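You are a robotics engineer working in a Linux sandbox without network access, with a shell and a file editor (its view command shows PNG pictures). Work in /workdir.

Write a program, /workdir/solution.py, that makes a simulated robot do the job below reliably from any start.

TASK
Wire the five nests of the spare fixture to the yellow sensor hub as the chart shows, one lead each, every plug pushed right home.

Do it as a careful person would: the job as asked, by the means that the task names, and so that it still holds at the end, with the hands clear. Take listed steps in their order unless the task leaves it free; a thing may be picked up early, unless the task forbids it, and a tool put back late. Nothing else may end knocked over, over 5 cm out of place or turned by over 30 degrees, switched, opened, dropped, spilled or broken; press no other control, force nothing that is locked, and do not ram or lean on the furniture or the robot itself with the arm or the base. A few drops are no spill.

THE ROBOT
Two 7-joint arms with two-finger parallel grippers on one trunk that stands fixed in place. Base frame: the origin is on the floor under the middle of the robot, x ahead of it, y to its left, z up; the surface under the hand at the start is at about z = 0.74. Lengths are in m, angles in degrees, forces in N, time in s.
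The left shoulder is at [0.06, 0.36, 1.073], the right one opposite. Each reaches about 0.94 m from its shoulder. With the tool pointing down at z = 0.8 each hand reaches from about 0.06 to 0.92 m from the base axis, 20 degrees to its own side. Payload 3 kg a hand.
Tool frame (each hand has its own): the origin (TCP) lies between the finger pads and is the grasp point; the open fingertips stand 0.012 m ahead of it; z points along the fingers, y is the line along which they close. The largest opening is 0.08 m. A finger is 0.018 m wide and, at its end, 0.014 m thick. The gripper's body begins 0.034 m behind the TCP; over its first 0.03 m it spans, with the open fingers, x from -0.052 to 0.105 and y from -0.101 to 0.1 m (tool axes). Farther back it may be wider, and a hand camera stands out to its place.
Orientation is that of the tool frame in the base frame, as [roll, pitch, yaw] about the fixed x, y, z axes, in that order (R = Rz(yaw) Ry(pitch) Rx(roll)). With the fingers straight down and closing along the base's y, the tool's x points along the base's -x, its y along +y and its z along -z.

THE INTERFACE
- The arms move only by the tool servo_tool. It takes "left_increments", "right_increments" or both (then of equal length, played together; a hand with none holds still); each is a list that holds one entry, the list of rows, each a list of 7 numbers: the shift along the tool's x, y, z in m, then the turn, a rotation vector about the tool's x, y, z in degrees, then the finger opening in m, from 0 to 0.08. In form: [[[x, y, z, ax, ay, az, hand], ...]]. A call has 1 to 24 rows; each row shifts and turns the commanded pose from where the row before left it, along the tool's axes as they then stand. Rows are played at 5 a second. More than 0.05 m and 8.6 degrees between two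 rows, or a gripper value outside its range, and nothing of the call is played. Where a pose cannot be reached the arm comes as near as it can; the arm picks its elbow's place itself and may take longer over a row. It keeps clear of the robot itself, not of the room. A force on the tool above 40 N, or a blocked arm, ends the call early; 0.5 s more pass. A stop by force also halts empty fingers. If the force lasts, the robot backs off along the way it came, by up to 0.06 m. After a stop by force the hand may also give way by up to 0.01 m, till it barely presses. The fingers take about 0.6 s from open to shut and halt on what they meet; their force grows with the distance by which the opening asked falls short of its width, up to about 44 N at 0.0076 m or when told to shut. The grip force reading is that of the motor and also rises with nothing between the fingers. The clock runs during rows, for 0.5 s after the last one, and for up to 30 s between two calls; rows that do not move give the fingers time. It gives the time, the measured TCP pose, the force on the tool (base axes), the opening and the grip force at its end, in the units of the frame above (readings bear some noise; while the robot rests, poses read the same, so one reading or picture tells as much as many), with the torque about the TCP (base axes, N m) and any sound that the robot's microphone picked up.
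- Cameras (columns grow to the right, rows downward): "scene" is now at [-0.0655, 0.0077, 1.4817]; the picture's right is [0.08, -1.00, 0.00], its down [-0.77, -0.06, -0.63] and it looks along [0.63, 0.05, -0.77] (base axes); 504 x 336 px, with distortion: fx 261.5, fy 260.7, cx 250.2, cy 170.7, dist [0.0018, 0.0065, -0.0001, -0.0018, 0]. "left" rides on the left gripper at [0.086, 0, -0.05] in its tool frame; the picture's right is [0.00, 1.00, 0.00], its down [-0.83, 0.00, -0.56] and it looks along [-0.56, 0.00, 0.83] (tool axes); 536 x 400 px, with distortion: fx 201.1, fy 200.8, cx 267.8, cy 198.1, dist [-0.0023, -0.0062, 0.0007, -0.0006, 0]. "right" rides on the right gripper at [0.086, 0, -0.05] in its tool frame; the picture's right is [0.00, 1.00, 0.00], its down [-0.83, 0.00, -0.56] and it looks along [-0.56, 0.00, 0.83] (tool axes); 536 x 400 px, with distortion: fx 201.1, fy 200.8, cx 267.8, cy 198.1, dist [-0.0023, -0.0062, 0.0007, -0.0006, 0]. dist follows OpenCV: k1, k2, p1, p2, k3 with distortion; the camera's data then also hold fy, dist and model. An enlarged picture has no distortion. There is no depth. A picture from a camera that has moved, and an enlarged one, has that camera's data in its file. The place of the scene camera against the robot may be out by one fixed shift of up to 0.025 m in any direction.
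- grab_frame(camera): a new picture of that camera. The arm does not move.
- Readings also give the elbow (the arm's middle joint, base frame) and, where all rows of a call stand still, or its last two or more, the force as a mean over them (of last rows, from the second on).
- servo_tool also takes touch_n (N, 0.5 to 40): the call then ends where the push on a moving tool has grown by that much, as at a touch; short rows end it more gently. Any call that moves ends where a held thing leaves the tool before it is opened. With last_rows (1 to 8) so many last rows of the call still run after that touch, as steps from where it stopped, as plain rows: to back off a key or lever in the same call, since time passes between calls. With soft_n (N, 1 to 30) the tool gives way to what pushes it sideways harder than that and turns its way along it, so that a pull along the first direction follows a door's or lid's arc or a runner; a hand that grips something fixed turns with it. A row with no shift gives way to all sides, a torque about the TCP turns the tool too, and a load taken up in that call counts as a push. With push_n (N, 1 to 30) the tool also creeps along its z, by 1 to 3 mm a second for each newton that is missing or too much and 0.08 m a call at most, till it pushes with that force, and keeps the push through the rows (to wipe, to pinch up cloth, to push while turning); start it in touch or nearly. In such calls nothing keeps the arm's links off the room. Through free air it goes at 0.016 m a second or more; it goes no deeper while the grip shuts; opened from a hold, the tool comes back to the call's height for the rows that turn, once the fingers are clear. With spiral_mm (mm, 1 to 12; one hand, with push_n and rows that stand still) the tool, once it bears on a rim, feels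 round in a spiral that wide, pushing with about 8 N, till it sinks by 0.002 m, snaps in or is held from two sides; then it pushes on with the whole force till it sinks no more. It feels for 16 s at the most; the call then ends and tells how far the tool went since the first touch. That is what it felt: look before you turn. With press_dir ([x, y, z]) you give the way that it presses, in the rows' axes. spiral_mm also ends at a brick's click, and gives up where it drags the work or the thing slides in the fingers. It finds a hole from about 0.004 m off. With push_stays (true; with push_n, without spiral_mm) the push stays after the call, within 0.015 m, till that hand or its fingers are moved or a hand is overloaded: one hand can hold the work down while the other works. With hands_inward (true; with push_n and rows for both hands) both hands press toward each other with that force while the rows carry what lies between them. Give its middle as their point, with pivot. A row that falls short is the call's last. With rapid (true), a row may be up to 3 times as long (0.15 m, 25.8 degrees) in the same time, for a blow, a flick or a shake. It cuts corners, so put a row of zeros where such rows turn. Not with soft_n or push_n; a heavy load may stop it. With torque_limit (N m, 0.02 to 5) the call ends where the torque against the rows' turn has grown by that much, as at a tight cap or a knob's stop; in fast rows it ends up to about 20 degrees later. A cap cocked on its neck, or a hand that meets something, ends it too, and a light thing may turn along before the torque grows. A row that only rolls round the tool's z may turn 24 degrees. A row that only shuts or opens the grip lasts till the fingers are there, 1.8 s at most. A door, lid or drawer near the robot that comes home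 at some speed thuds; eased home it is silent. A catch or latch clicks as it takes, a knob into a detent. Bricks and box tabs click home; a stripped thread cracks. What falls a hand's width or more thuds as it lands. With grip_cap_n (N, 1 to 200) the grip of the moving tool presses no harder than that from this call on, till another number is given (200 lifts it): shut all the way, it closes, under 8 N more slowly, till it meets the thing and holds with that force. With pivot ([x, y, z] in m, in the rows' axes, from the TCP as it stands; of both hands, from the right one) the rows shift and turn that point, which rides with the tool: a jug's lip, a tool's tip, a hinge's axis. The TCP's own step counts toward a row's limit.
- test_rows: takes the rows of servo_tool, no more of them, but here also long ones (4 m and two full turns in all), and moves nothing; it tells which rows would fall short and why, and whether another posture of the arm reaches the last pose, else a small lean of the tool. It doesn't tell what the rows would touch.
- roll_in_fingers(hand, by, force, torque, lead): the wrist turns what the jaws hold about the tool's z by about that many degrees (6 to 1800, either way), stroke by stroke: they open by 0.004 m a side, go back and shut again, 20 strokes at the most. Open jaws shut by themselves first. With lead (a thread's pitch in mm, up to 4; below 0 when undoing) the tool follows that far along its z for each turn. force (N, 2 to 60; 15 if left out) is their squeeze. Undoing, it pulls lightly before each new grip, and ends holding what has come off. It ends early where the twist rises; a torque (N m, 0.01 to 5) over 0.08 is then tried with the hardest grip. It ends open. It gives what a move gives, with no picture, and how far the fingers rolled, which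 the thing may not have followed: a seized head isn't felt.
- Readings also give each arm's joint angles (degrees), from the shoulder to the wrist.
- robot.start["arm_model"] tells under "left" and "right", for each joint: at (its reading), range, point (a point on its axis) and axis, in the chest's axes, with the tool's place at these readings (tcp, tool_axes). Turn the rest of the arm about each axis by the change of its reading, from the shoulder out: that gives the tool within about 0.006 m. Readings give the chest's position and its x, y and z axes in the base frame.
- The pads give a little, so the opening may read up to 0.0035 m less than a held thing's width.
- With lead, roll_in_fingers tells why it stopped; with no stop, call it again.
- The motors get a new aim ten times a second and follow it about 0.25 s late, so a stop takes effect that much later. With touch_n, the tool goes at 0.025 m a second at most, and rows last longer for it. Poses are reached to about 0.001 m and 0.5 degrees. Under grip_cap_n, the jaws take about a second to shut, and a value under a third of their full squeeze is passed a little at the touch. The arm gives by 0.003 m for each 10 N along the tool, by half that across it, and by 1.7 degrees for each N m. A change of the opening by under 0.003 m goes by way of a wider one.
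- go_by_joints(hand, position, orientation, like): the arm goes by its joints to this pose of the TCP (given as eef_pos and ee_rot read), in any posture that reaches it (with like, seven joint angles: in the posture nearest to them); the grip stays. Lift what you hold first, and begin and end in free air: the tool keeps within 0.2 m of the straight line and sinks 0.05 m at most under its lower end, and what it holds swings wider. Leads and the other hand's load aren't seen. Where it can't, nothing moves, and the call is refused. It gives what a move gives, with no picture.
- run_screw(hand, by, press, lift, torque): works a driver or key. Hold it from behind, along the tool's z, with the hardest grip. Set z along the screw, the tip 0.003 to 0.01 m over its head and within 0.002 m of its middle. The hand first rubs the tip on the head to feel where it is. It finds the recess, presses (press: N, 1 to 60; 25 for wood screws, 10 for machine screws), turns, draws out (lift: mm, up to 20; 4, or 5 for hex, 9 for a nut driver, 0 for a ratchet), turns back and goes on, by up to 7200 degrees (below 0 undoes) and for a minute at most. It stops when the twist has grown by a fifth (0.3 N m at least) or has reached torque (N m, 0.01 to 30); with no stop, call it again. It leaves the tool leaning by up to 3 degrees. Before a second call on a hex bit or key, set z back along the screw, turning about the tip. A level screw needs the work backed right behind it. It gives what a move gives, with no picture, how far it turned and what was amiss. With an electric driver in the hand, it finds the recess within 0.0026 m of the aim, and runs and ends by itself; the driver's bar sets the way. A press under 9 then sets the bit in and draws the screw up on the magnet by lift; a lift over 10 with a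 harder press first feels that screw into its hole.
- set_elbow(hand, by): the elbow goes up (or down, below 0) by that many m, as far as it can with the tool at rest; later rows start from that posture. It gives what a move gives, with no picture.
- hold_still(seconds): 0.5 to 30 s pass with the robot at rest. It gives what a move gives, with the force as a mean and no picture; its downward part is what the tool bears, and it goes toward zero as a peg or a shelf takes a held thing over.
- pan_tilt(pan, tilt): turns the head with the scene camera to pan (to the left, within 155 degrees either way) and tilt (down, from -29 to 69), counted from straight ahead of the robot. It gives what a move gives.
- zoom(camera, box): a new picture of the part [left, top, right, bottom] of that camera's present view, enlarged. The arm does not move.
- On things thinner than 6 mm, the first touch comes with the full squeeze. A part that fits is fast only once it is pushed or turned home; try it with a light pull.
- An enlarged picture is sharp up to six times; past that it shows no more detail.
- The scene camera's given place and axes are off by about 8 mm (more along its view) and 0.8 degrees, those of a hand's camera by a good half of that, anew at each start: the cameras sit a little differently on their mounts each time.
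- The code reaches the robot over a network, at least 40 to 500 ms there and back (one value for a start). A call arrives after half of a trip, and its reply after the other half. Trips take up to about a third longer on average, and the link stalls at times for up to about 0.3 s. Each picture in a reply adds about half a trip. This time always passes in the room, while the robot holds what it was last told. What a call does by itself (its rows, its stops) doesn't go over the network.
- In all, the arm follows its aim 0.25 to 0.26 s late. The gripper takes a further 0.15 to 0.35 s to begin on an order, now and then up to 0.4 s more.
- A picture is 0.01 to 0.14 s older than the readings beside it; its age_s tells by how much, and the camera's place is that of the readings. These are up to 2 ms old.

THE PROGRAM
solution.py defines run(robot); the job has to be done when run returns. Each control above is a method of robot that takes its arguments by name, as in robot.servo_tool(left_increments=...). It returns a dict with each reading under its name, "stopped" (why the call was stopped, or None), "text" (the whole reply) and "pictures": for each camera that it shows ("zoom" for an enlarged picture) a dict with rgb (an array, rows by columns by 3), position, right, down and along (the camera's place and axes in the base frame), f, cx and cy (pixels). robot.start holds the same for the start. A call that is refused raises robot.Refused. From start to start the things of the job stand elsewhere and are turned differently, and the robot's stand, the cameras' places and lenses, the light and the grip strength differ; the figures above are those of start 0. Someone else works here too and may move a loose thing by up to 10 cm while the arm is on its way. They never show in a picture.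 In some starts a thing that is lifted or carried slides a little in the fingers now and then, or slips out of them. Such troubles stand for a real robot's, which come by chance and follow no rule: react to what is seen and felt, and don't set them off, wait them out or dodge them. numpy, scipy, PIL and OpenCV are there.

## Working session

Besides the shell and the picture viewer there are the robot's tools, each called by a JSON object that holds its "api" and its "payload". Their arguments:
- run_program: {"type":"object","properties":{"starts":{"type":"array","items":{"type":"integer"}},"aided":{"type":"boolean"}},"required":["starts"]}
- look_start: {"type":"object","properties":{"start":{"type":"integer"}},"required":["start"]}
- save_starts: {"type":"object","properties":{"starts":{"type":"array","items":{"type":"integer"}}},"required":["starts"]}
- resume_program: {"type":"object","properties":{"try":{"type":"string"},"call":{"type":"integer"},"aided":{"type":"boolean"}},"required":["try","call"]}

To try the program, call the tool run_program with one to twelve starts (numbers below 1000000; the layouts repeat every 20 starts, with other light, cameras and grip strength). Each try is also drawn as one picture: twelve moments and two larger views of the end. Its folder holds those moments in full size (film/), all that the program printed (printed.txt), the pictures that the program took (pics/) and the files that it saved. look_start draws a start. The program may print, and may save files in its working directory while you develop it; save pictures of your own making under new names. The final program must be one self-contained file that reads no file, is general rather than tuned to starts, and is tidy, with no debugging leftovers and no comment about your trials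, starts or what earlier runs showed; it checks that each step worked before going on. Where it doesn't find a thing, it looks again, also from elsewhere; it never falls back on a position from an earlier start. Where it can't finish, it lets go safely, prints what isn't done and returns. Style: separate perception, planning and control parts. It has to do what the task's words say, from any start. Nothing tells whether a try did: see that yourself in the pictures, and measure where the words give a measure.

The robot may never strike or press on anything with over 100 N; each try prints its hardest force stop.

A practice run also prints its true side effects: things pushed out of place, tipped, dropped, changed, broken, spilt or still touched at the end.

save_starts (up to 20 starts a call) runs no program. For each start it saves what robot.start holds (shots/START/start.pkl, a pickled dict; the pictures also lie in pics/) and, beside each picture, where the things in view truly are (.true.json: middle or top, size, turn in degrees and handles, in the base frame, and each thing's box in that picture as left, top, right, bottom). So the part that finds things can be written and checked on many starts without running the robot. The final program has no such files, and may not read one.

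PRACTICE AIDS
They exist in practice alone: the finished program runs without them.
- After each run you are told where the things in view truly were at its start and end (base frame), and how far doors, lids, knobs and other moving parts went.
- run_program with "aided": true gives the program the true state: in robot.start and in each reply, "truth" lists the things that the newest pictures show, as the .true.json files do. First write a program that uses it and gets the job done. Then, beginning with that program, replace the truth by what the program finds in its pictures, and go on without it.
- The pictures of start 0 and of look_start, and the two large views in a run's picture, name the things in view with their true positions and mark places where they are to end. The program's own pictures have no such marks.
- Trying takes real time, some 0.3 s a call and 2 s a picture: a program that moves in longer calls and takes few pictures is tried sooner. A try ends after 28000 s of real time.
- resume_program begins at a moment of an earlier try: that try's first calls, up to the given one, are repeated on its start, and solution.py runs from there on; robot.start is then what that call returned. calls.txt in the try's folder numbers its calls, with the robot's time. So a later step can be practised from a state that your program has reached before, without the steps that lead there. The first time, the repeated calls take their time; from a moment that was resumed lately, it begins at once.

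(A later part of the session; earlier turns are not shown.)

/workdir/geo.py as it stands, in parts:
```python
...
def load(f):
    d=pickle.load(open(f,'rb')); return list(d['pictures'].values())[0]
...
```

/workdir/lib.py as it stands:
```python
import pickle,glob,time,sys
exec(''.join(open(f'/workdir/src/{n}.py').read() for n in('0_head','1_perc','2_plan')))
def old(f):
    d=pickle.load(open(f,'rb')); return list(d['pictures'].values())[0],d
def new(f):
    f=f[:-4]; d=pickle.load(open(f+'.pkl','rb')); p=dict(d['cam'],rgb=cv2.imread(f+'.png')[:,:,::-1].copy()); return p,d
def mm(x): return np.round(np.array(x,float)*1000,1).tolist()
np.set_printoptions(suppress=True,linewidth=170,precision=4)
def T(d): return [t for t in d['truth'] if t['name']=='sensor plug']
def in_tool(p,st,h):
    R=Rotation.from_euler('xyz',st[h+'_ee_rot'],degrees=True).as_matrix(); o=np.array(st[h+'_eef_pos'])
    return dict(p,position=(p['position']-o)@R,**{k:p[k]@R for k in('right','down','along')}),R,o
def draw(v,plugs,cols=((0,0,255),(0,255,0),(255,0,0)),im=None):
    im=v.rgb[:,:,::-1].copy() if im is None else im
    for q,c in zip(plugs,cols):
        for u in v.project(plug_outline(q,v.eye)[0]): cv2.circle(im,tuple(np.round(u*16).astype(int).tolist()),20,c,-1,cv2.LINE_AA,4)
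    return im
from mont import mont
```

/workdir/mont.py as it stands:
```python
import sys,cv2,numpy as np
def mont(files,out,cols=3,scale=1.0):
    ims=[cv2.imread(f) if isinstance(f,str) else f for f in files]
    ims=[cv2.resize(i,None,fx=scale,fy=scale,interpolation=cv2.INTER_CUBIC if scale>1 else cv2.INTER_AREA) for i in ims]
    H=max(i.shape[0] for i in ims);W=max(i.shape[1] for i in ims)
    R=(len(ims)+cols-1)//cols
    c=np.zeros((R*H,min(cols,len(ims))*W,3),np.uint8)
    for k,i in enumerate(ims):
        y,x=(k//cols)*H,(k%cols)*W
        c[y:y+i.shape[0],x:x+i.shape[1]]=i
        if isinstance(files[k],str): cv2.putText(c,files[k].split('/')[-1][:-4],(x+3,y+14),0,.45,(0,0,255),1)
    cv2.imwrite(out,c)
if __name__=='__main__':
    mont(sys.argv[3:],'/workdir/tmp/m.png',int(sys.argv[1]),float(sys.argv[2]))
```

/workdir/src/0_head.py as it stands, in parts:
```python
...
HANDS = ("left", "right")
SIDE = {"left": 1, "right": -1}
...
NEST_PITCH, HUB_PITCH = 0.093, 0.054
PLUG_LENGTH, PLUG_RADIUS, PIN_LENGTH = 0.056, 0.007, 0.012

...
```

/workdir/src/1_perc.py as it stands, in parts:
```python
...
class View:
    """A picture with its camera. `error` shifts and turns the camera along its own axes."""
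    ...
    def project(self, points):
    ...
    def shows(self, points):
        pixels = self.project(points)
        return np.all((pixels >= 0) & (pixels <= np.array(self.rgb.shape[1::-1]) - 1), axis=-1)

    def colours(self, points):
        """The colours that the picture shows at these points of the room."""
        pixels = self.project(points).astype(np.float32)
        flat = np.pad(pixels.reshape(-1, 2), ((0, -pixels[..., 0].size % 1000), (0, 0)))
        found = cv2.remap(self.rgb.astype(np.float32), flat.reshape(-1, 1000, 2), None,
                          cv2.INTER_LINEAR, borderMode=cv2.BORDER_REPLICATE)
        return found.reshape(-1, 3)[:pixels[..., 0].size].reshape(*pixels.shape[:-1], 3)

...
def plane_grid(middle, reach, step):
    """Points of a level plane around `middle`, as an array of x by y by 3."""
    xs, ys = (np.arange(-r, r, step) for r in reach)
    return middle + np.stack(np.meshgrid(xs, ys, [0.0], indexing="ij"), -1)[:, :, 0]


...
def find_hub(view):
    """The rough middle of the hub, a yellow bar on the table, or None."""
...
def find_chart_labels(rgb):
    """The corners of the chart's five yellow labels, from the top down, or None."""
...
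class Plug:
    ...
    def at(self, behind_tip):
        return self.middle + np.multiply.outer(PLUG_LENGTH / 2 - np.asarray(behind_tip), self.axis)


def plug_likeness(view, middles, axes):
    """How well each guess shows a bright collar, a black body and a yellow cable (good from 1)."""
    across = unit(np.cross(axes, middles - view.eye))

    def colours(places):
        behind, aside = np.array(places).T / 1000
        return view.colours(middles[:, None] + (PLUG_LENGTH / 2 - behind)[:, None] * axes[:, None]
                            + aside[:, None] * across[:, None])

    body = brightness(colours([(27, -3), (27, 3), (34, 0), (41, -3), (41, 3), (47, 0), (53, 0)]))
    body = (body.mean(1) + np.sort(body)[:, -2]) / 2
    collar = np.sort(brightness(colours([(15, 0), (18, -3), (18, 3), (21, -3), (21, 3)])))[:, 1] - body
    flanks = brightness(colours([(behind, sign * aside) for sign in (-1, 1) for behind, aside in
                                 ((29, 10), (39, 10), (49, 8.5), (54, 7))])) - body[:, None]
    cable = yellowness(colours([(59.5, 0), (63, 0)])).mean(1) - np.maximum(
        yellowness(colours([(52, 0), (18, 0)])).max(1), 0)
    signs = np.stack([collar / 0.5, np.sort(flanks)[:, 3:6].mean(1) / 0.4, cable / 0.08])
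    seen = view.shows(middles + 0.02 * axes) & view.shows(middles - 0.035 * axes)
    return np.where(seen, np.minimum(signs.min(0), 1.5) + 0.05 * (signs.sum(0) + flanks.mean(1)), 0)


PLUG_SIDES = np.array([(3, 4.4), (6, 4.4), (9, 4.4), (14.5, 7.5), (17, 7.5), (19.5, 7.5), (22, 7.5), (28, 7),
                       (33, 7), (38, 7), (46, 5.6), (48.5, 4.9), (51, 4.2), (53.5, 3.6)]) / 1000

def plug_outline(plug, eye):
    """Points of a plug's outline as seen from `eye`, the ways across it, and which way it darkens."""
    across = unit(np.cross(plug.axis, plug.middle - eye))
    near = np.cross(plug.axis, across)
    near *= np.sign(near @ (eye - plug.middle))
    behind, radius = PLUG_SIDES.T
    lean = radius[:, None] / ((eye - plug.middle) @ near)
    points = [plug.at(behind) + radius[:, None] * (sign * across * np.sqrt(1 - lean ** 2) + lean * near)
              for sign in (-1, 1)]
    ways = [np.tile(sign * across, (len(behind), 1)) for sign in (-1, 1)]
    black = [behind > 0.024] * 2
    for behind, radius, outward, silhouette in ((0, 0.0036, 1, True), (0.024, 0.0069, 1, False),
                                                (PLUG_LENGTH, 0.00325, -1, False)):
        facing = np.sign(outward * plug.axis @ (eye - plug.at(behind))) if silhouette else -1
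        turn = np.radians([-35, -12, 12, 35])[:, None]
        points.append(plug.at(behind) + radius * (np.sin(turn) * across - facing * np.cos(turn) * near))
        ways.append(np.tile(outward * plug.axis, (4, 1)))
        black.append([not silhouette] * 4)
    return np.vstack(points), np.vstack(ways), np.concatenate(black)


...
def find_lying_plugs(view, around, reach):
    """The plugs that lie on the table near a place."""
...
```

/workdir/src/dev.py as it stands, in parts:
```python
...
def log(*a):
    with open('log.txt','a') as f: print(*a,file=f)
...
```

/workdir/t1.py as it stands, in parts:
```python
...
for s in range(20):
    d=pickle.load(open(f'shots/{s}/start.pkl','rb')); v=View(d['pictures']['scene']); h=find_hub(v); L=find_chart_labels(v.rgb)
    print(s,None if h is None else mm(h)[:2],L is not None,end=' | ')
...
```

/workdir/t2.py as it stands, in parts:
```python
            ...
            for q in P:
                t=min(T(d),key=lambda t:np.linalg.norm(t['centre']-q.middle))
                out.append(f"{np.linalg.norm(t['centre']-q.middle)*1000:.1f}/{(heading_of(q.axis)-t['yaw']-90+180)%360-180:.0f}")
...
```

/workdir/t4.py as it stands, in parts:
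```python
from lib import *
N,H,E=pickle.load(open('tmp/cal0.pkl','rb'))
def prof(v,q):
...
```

```bash
cd /workdir; python - <<'E'
import re
s=open('src/0_head.py').read().replace('0.056, 0.007, 0.012','0.058, 0.007, 0.012'); open('src/0_head.py','w').write(s)
s=open('src/1_perc.py').read()
a=s.index('PLUG_SIDES ='); b=s.index('def plug_outline')
s=s[:a]+'''PLUG_SIDES = np.array([(3, 4.5), (6, 4.5), (9, 4.5), (14.5, 7.5), (17, 7.5), (20, 7.5), (23, 7.5), (29, 7),
                       (35, 7), (41, 7), (48, 5.6), (51, 4.6), (53.5, 4.05), (56, 3.5)]) / 1000


'''+s[b:]
s=s.replace('black = [behind > 0.024] * 2','black = [behind > 0.0253] * 2').replace('(0.024, 0.0069, 1, False)','(0.0253, 0.0069, 1, False)').replace('(PLUG_LENGTH, 0.00325, -1, False)','(PLUG_LENGTH, 0.0031, -1, False)')
s=s.replace('[(27, -3), (27, 3), (34, 0), (41, -3), (41, 3), (47, 0), (53, 0)]','[(29, -3.5), (29, 3.5), (35, 0), (42, -3.5), (42, 3.5), (49, 0), (54.5, 0)]')
s=s.replace('[(15, 0), (18, -3), (18, 3), (21, -3), (21, 3)]','[(15, 0), (18, -3), (18, 3), (22, -3), (22, 3)]').replace('((29, 10), (39, 10), (49, 8.5), (54, 7))','((30, 10), (40, 10), (50, 8.5), (56, 7))')
s=s.replace('[(59.5, 0), (63, 0)]','[(61.5, 0), (65, 0)]').replace('[(52, 0), (18, 0)]','[(54, 0), (18, 0)]')
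open('src/1_perc.py','w').write(s)
s=open('lib.py').read().replace("def T(d): return [t for t in d['truth'] if t['name']=='sensor plug']","def T(d): return [t for t in d['truth'] if t['name']=='sensor plug']\ndef tc(q): return q.at(.028)"); open('lib.py','w').write(s)
s=open('t2.py').read().replace('q.middle','tc(q)'); open('t2.py','w').write(s)
E
python t2.py | cut -c1-150; cat > t3.py <<'E'
from lib import *
ims=[]
for st,h,k in((4,'left','L0'),(4,'right','L1'),(8,'right','L1')):
    N,H,E=pickle.load(open(f'tmp/cal{st}.pkl','rb'))
    p,d=old(f'runs/007_start{st}/{h}{k}.pkl'); v=View(p,E[h]); P=find_lying_plugs(v,np.array([.65,SIDE[h]*.35]),(.3,.3))
    im=cv2.resize(v.rgb[:,:,::-1],None,fx=1.2,fy=1.2,interpolation=cv2.INTER_CUBIC)
    for q in P: cv2.arrowedLine(im,*[tuple((v.project(q.at(s))*1.2).astype(int).tolist()) for s in(.058,0)],(0,0,255),1)
    ims.append(im)
mont(ims,'tmp/m.png',3,1)
E
python t3.py
```

```text
0 left L0 [552.7, 337.1, 1076.8] 6 6 ['1.2/0', '0.9/-0', '0.8/0', '0.7/1', '0.7/3', '1.2/5'] 1.3
0 left L1 [656.4, 360.8, 1003.5] 6 6 ['0.6/1', '0.5/1', '0.8/1', '0.9/0', '0.7/1', '1.4/6'] 0.9
0 right L0 [552.9, -323.3, 1072.6] 4 3 ['0.4/-1', '2.3/5', '0.7/1'] 0.8
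0 right L1 [657.0, -355.6, 1010.5] 4 4 ['0.4/1', '0.4/0', '2.0/5', '1.4/5'] 0.7
4 left L0 [559.1, 338.2, 1071.9] 6 3 ['1.5/-1', '1.0/0', '1.4/0'] 0.7
4 left L1 [653.2, 363.5, 1003.2] 6 6 ['1.5/-0', '0.9/-0', '0.6/0', '1.1/-0', '0.9/0', '0.2/1'] 0.7
4 right L0 [560.4, -328.3, 1074.7] 4 3 ['1.2/0', '1.6/1', '1.3/1'] 1.8
4 right L1 [661.1, -363.4, 1016.3] 4 8 ['1.3/1', '1.1/1', '1.1/-1', '0.7/-1', '174.5/73', '154.4/-73', '41.7/-112', '41.5/-127'] 2.0
8 left L0 [550.7, 328.2, 1073.9] 6 6 ['0.6/1', '0.4/-0', '1.1/1', '1.2/1', '0.9/1', '0.3/2'] 1.1
8 left L1 [650.1, 359.4, 1006.4] 6 5 ['1.2/1', '1.4/3', '1.3/1', '0.6/0', '1.2/2'] 1.0
8 right L0 [555.1, -328.4, 1076.5] 4 7 ['156.5/166', '162.6/-175', '1.6/1', '1.0/0', '1.4/2', '0.7/2', '152.0/-136'] 1.4
8 right L1 [658.4, -358.6, 1004.9] 4 4 ['166.1/-123', '1.1/1', '1.5/1', '1.0/1'] 1.4
0023_c 201 d 0.212 ([2.2, -2.6, 0.0], np.float64(2.6), 2) 0.1
0024_c 201 d 0.212 ([2.3, -2.7, 0.0], np.float64(2.5), 2) 0.1
0027_c 201 d 0.165 ([0.9, -1.6, 0.2], np.float64(2.1), 2) 0.1
0028_c 201 d 0.165 ([0.9, -1.7, 0.2], np.float64(2.1), 2) 0.1
0029_c 528 d 0.165 None 0.1
0032_c 201 d 0.101 ([-1.1, 2.4, -0.6], np.float64(14.8), 14) 0.1
0034_c 586 d 0.102 None 0.1
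0046_c 201 d 0.217 ([19.4, 15.1, 4.2], np.float64(4.2), 5) 0.0
0047_c 201 d 0.215 ([-3.7, -5.5, -1.1], np.float64(7.6), 5) 0.0
0050_c 201 d 0.198 ([1.2, 1.0, -1.5], np.float64(11.5), 1) 0.0
0051_c 201 d 0.183 ([7.9, 6.9, -1.6], np.float64(8.1), 2) 0.0
0052_c 528 d 0.174 ([2.9, 0.1, -0.1], np.float64(2.2), 3) 0.0
0055_c 201 d 0.101 ([-6.5, -7.0, -0.9], np.float64(17.4), 11) 0.1
0057_c 586 d 0.102 ([-0.5, 0.2, -0.3], np.float64(2.2), 1) 0.1
runs/013_start0/z0.pkl ([15.2, 0.5, 4.6], [2.5, 0.4, 12.0], array([46.1,  0.7, 14.1]), 5) 0.1
runs/013_start0/y0.pkl ([10.8, 0.7, 6.9], [2.3, -0.1, 12.2], array([41.2,  1.7, 31.2]), 17) 0.1
runs/013_start0/y1.pkl ([10.4, 0.5, 7.6], [2.2, 0.1, 11.6], array([40. ,  0.9, 29.9]), 17) 0.1
runs/013_start0/y2.pkl ([11.7, 0.6, 6.5], [2.4, 0.4, 12.0], array([42.1,  1. , 31.8]), 17) 0.1
runs/013_start0/y3.pkl ([12.5, 0.9, 5.7], [2.1, -0.1, 11.9], array([43.2,  1.1, 33. ]), 17) 0.1
runs/013_start0/y4.pkl ([12.3, 0.6, 6.0], [1.5, 0.3, 12.2], array([43.4,  0.7, 33.3]), 17) 0.1
runs/013_start0/x0.pkl ([15.5, 0.2, 4.3], [2.3, -0.0, 11.5], array([47.1,  0.7, 21.4]), 5) 0.1
runs/013_start0/x1.pkl ([15.3, -0.1, 4.3], [2.2, 0.1, 11.9], array([46.7, -0.7, 20.3]), 4) 0.1
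runs/013_start0/x2.pkl ([7.5, 0.7, 8.6], [2.1, 0.2, 11.4], array([37.9,  1.3, 12.4]), 4) 0.1
runs/013_start0/x3.pkl ([11.6, 0.7, 6.2], [1.6, -0.3, 11.5], array([43.6,  1.1, 17.6]), 4) 0.1
_inhand-plugs_left.png ([3.7, 0.6, 13.0], [2.9, -0.1, 13.5], array([23.4,  0. , 23.2]), 24) 0.1
inhand-plugs_right.png ([3.6, -0.2, 10.2], [3.0, -0.3, 10.1], array([27. , -0.1, 26.8]), 30) 0.1
```

View /workdir/tmp/m.png

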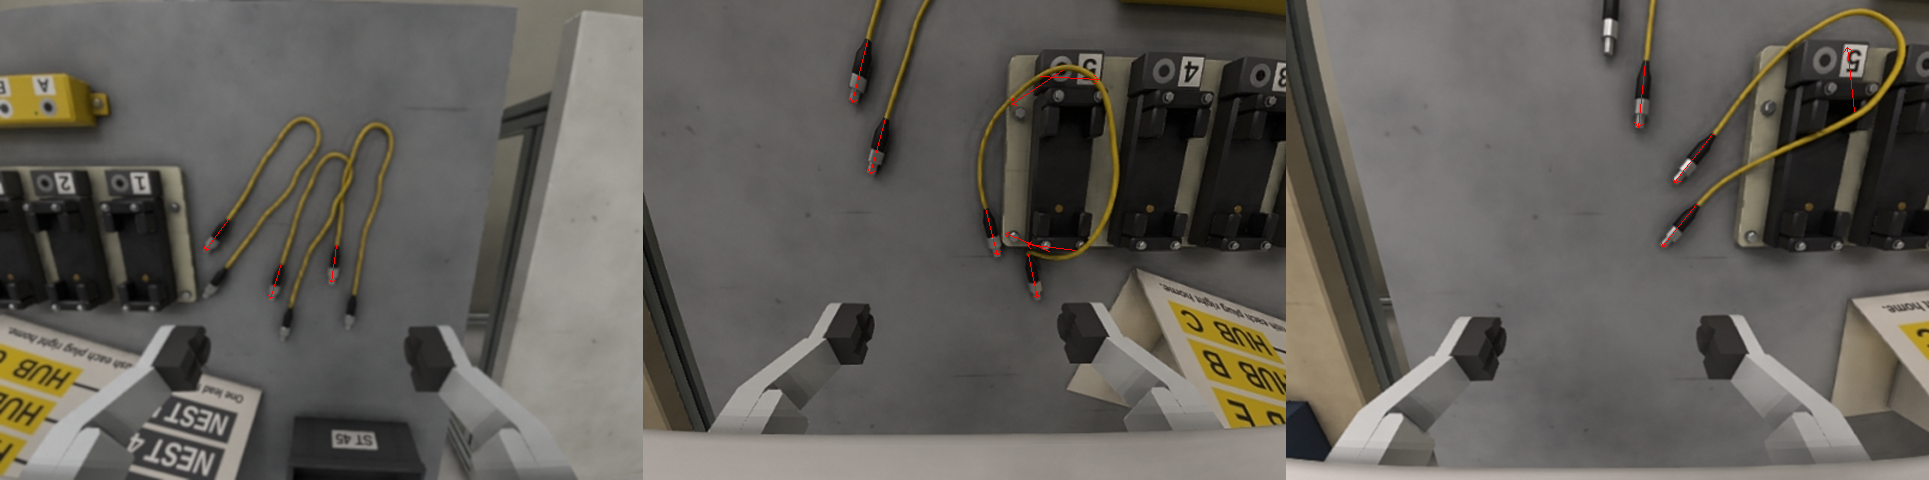

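```bash
cd /workdir; cat > t3.py <<'E'
from lib import *
import json
ims=[]
for s in range(20):
    d=pickle.load(open(f'shots/{s}/start.pkl','rb')); v=View(d['pictures']['scene']); h=find_hub(v)
    seen={}
    for f in glob.glob(f'shots/{s}/pics/*.true.json'):
        J=json.load(open(f)); J=J['things'] if isinstance(J,dict) else J
        for t in J: seen[(t['name'],tuple(t['centre']))]=t
    z=[t['centre'][2] for t in seen.values() if t['name']=='sensor plug']
    ch=[t for t in seen.values() if t['name']=='wiring chart']
    if max(z)>.749 or s<1: print(s,sorted(z)[-3:],ch[:1] and {k:x for k,x in ch[0].items() if k!='box'})
    g=plane_grid(np.array([.68,0,.745]),(.42,.7),.003)
    im=v.colours(g)[::-1,::-1,::-1].astype(np.uint8).copy(); im[~v.shows(g)[::-1,::-1]]=0
    cv2.putText(im,str(s),(3,15),0,.6,(0,0,255),2); ims.append(im)
mont(ims,'tmp/m.png',4,1)
E
python t3.py
```

```text
0 [0.747, 0.747, 0.747] []
```

View /workdir/tmp/m.png

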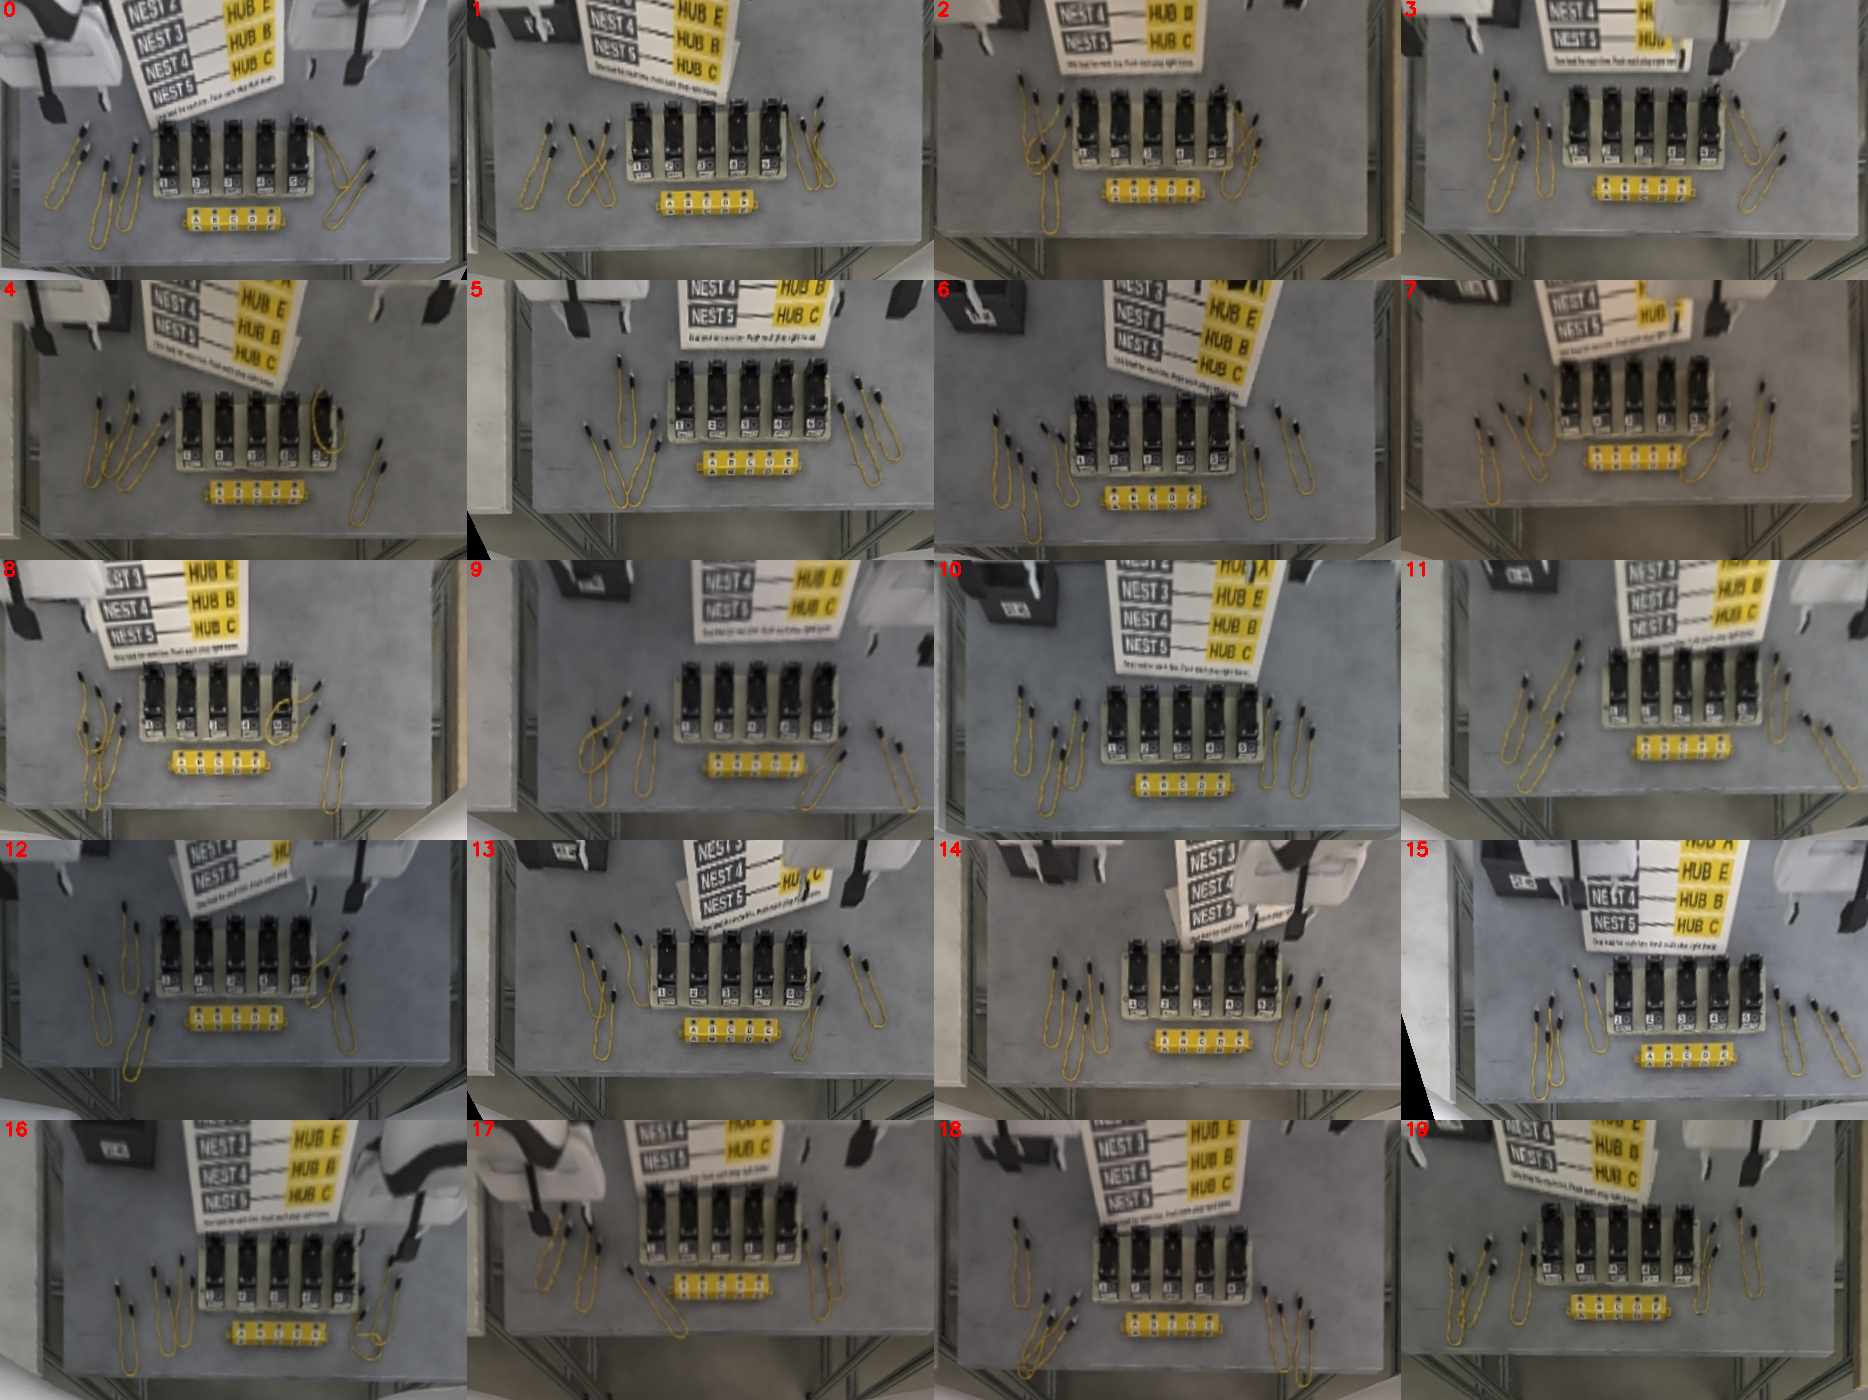

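```bash
cd /workdir; cat > t3.py <<'E'
from lib import *
N,H,E=pickle.load(open('tmp/cal0.pkl','rb'))
V=[View(old(f'runs/007_start0/{h}{k}.pkl')[0],E[h]) for h in HANDS for k in('0','1','2','3','L0','L1')]
o=N[2]*[1,1,0]; st=.001
zs=np.arange(.738,.812,.002); C=[]
for z in zs:
    g=plane_grid(o+[.03,.01,z],(.19,.28),st)
    I=np.array([np.log(v.colours(g).mean(-1)+10) for v in V]); ok=np.array([v.shows(g)&(v.project(g)[...,1]<262) for v in V])
    I=np.array([i-cv2.GaussianBlur(i,(0,0),3) for i in I]); I=np.array([i/(np.sqrt(cv2.GaussianBlur(i*i,(0,0),3))+.03) for i in I])*ok
    n=ok.sum(0); cc=(I.sum(0)**2-(I**2).sum(0))/np.maximum(n*(n-1),1)
    C.append(cv2.GaussianBlur(cc.astype(np.float32),(0,0),2))
C=np.array(C); Z=zs[C.argmax(0)]; conf=C.max(0)
im=cv2.applyColorMap(((Z-.738)/.074*255).astype(np.uint8),cv2.COLORMAP_TURBO); im[conf<.12]=0
g=plane_grid(o+[.03,.01,.752],(.19,.28),st); top=V[3].colours(g)[...,::-1].astype(np.uint8).copy()
out=[]
for a in(im,top):
    a=cv2.resize(a[::-1,::-1],None,fx=1.7,fy=1.7,interpolation=cv2.INTER_NEAREST).copy()
    for x in range(-150,220,50): r=int((220-x)*1.7); cv2.line(a,(0,r),(14,r),(255,255,255)); cv2.putText(a,str(x),(15,r+4),0,.4,(255,255,255))
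    for y in range(-250,290,50): c=int((290-y)*1.7); cv2.line(a,(c,0),(c,14),(255,255,255)); cv2.putText(a,str(y),(c-12,26),0,.4,(255,255,255))
    out.append(a)
for k,z in enumerate(range(740,812,10)): cv2.putText(out[0],str(z),(60+40*k,635),0,.5,cv2.applyColorMap(np.uint8([[(z-738)/74*255]]),cv2.COLORMAP_TURBO)[0,0].tolist(),2)
mont(out,'tmp/m.png',2,1)
E
python t3.py
```

```text
(no output)
```

View /workdir/tmp/m.png

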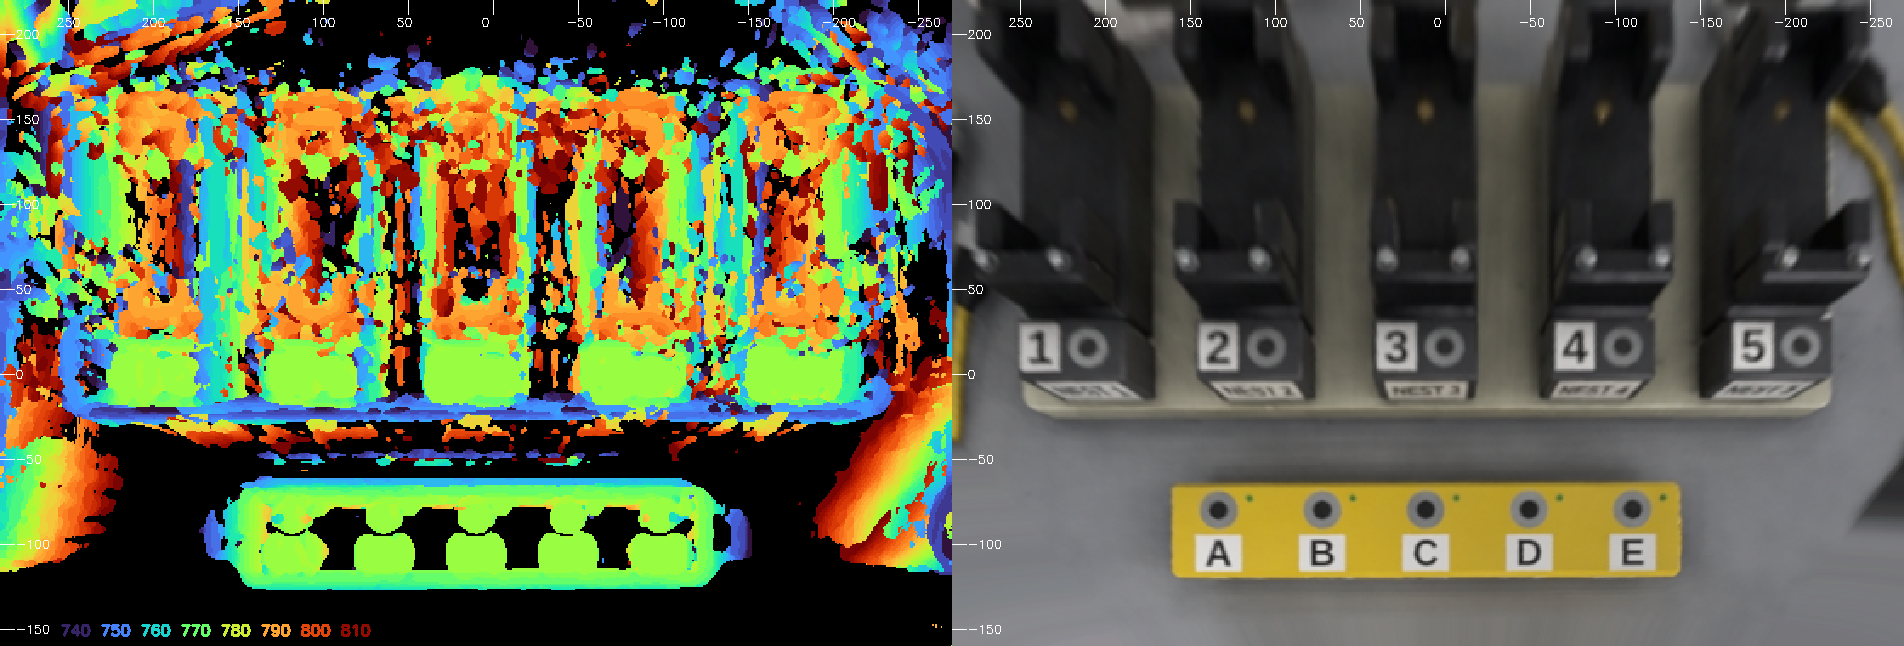

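```bash
cd /workdir; cat > t3.py <<'E'
from lib import *
ims=[]
for st in(0,4,8):
    p,d=old(f'runs/007_start{st}/s1.pkl'); L=find_chart_labels(p['rgb']); print(st,L is None,[ {k:x for k,x in t.items() if k!='box'} for t in d['truth'] if 'chart' in t['name']])
    ims.append(p['rgb'][:,:,::-1].copy())
    if L is None: continue
    flat=np.array([[(420+x,150+70*r+y) for x,y in((0,0),(150,0),(150,54),(0,54))] for r in range(5)],np.float32)
    Hm=cv2.findHomography(L.reshape(-1,2),flat.reshape(-1,2))[0]
    print(np.abs(cv2.perspectiveTransform(L.reshape(1,-1,2),Hm)[0]-flat.reshape(-1,2)).max(0))
    im=cv2.warpPerspective(p['rgb'][:,:,::-1],Hm,(660,620))
    for x in range(0,660,50): cv2.line(im,(x,0),(x,12),(0,0,255)); cv2.putText(im,str(x),(x,24),0,.4,(0,0,255))
    for y in range(50,620,50): cv2.line(im,(0,y),(12,y),(0,0,255)); cv2.putText(im,str(y-130),(14,y+4),0,.4,(0,0,255))
    ims[-1]=im
mont(ims,'tmp/m.png',3,1)
E
python t3.py
```

```text
0 False []
[4.895 2.358]
4 False []
[3.6997 2.3676]
8 False []
[8.8203 2.4297]
```

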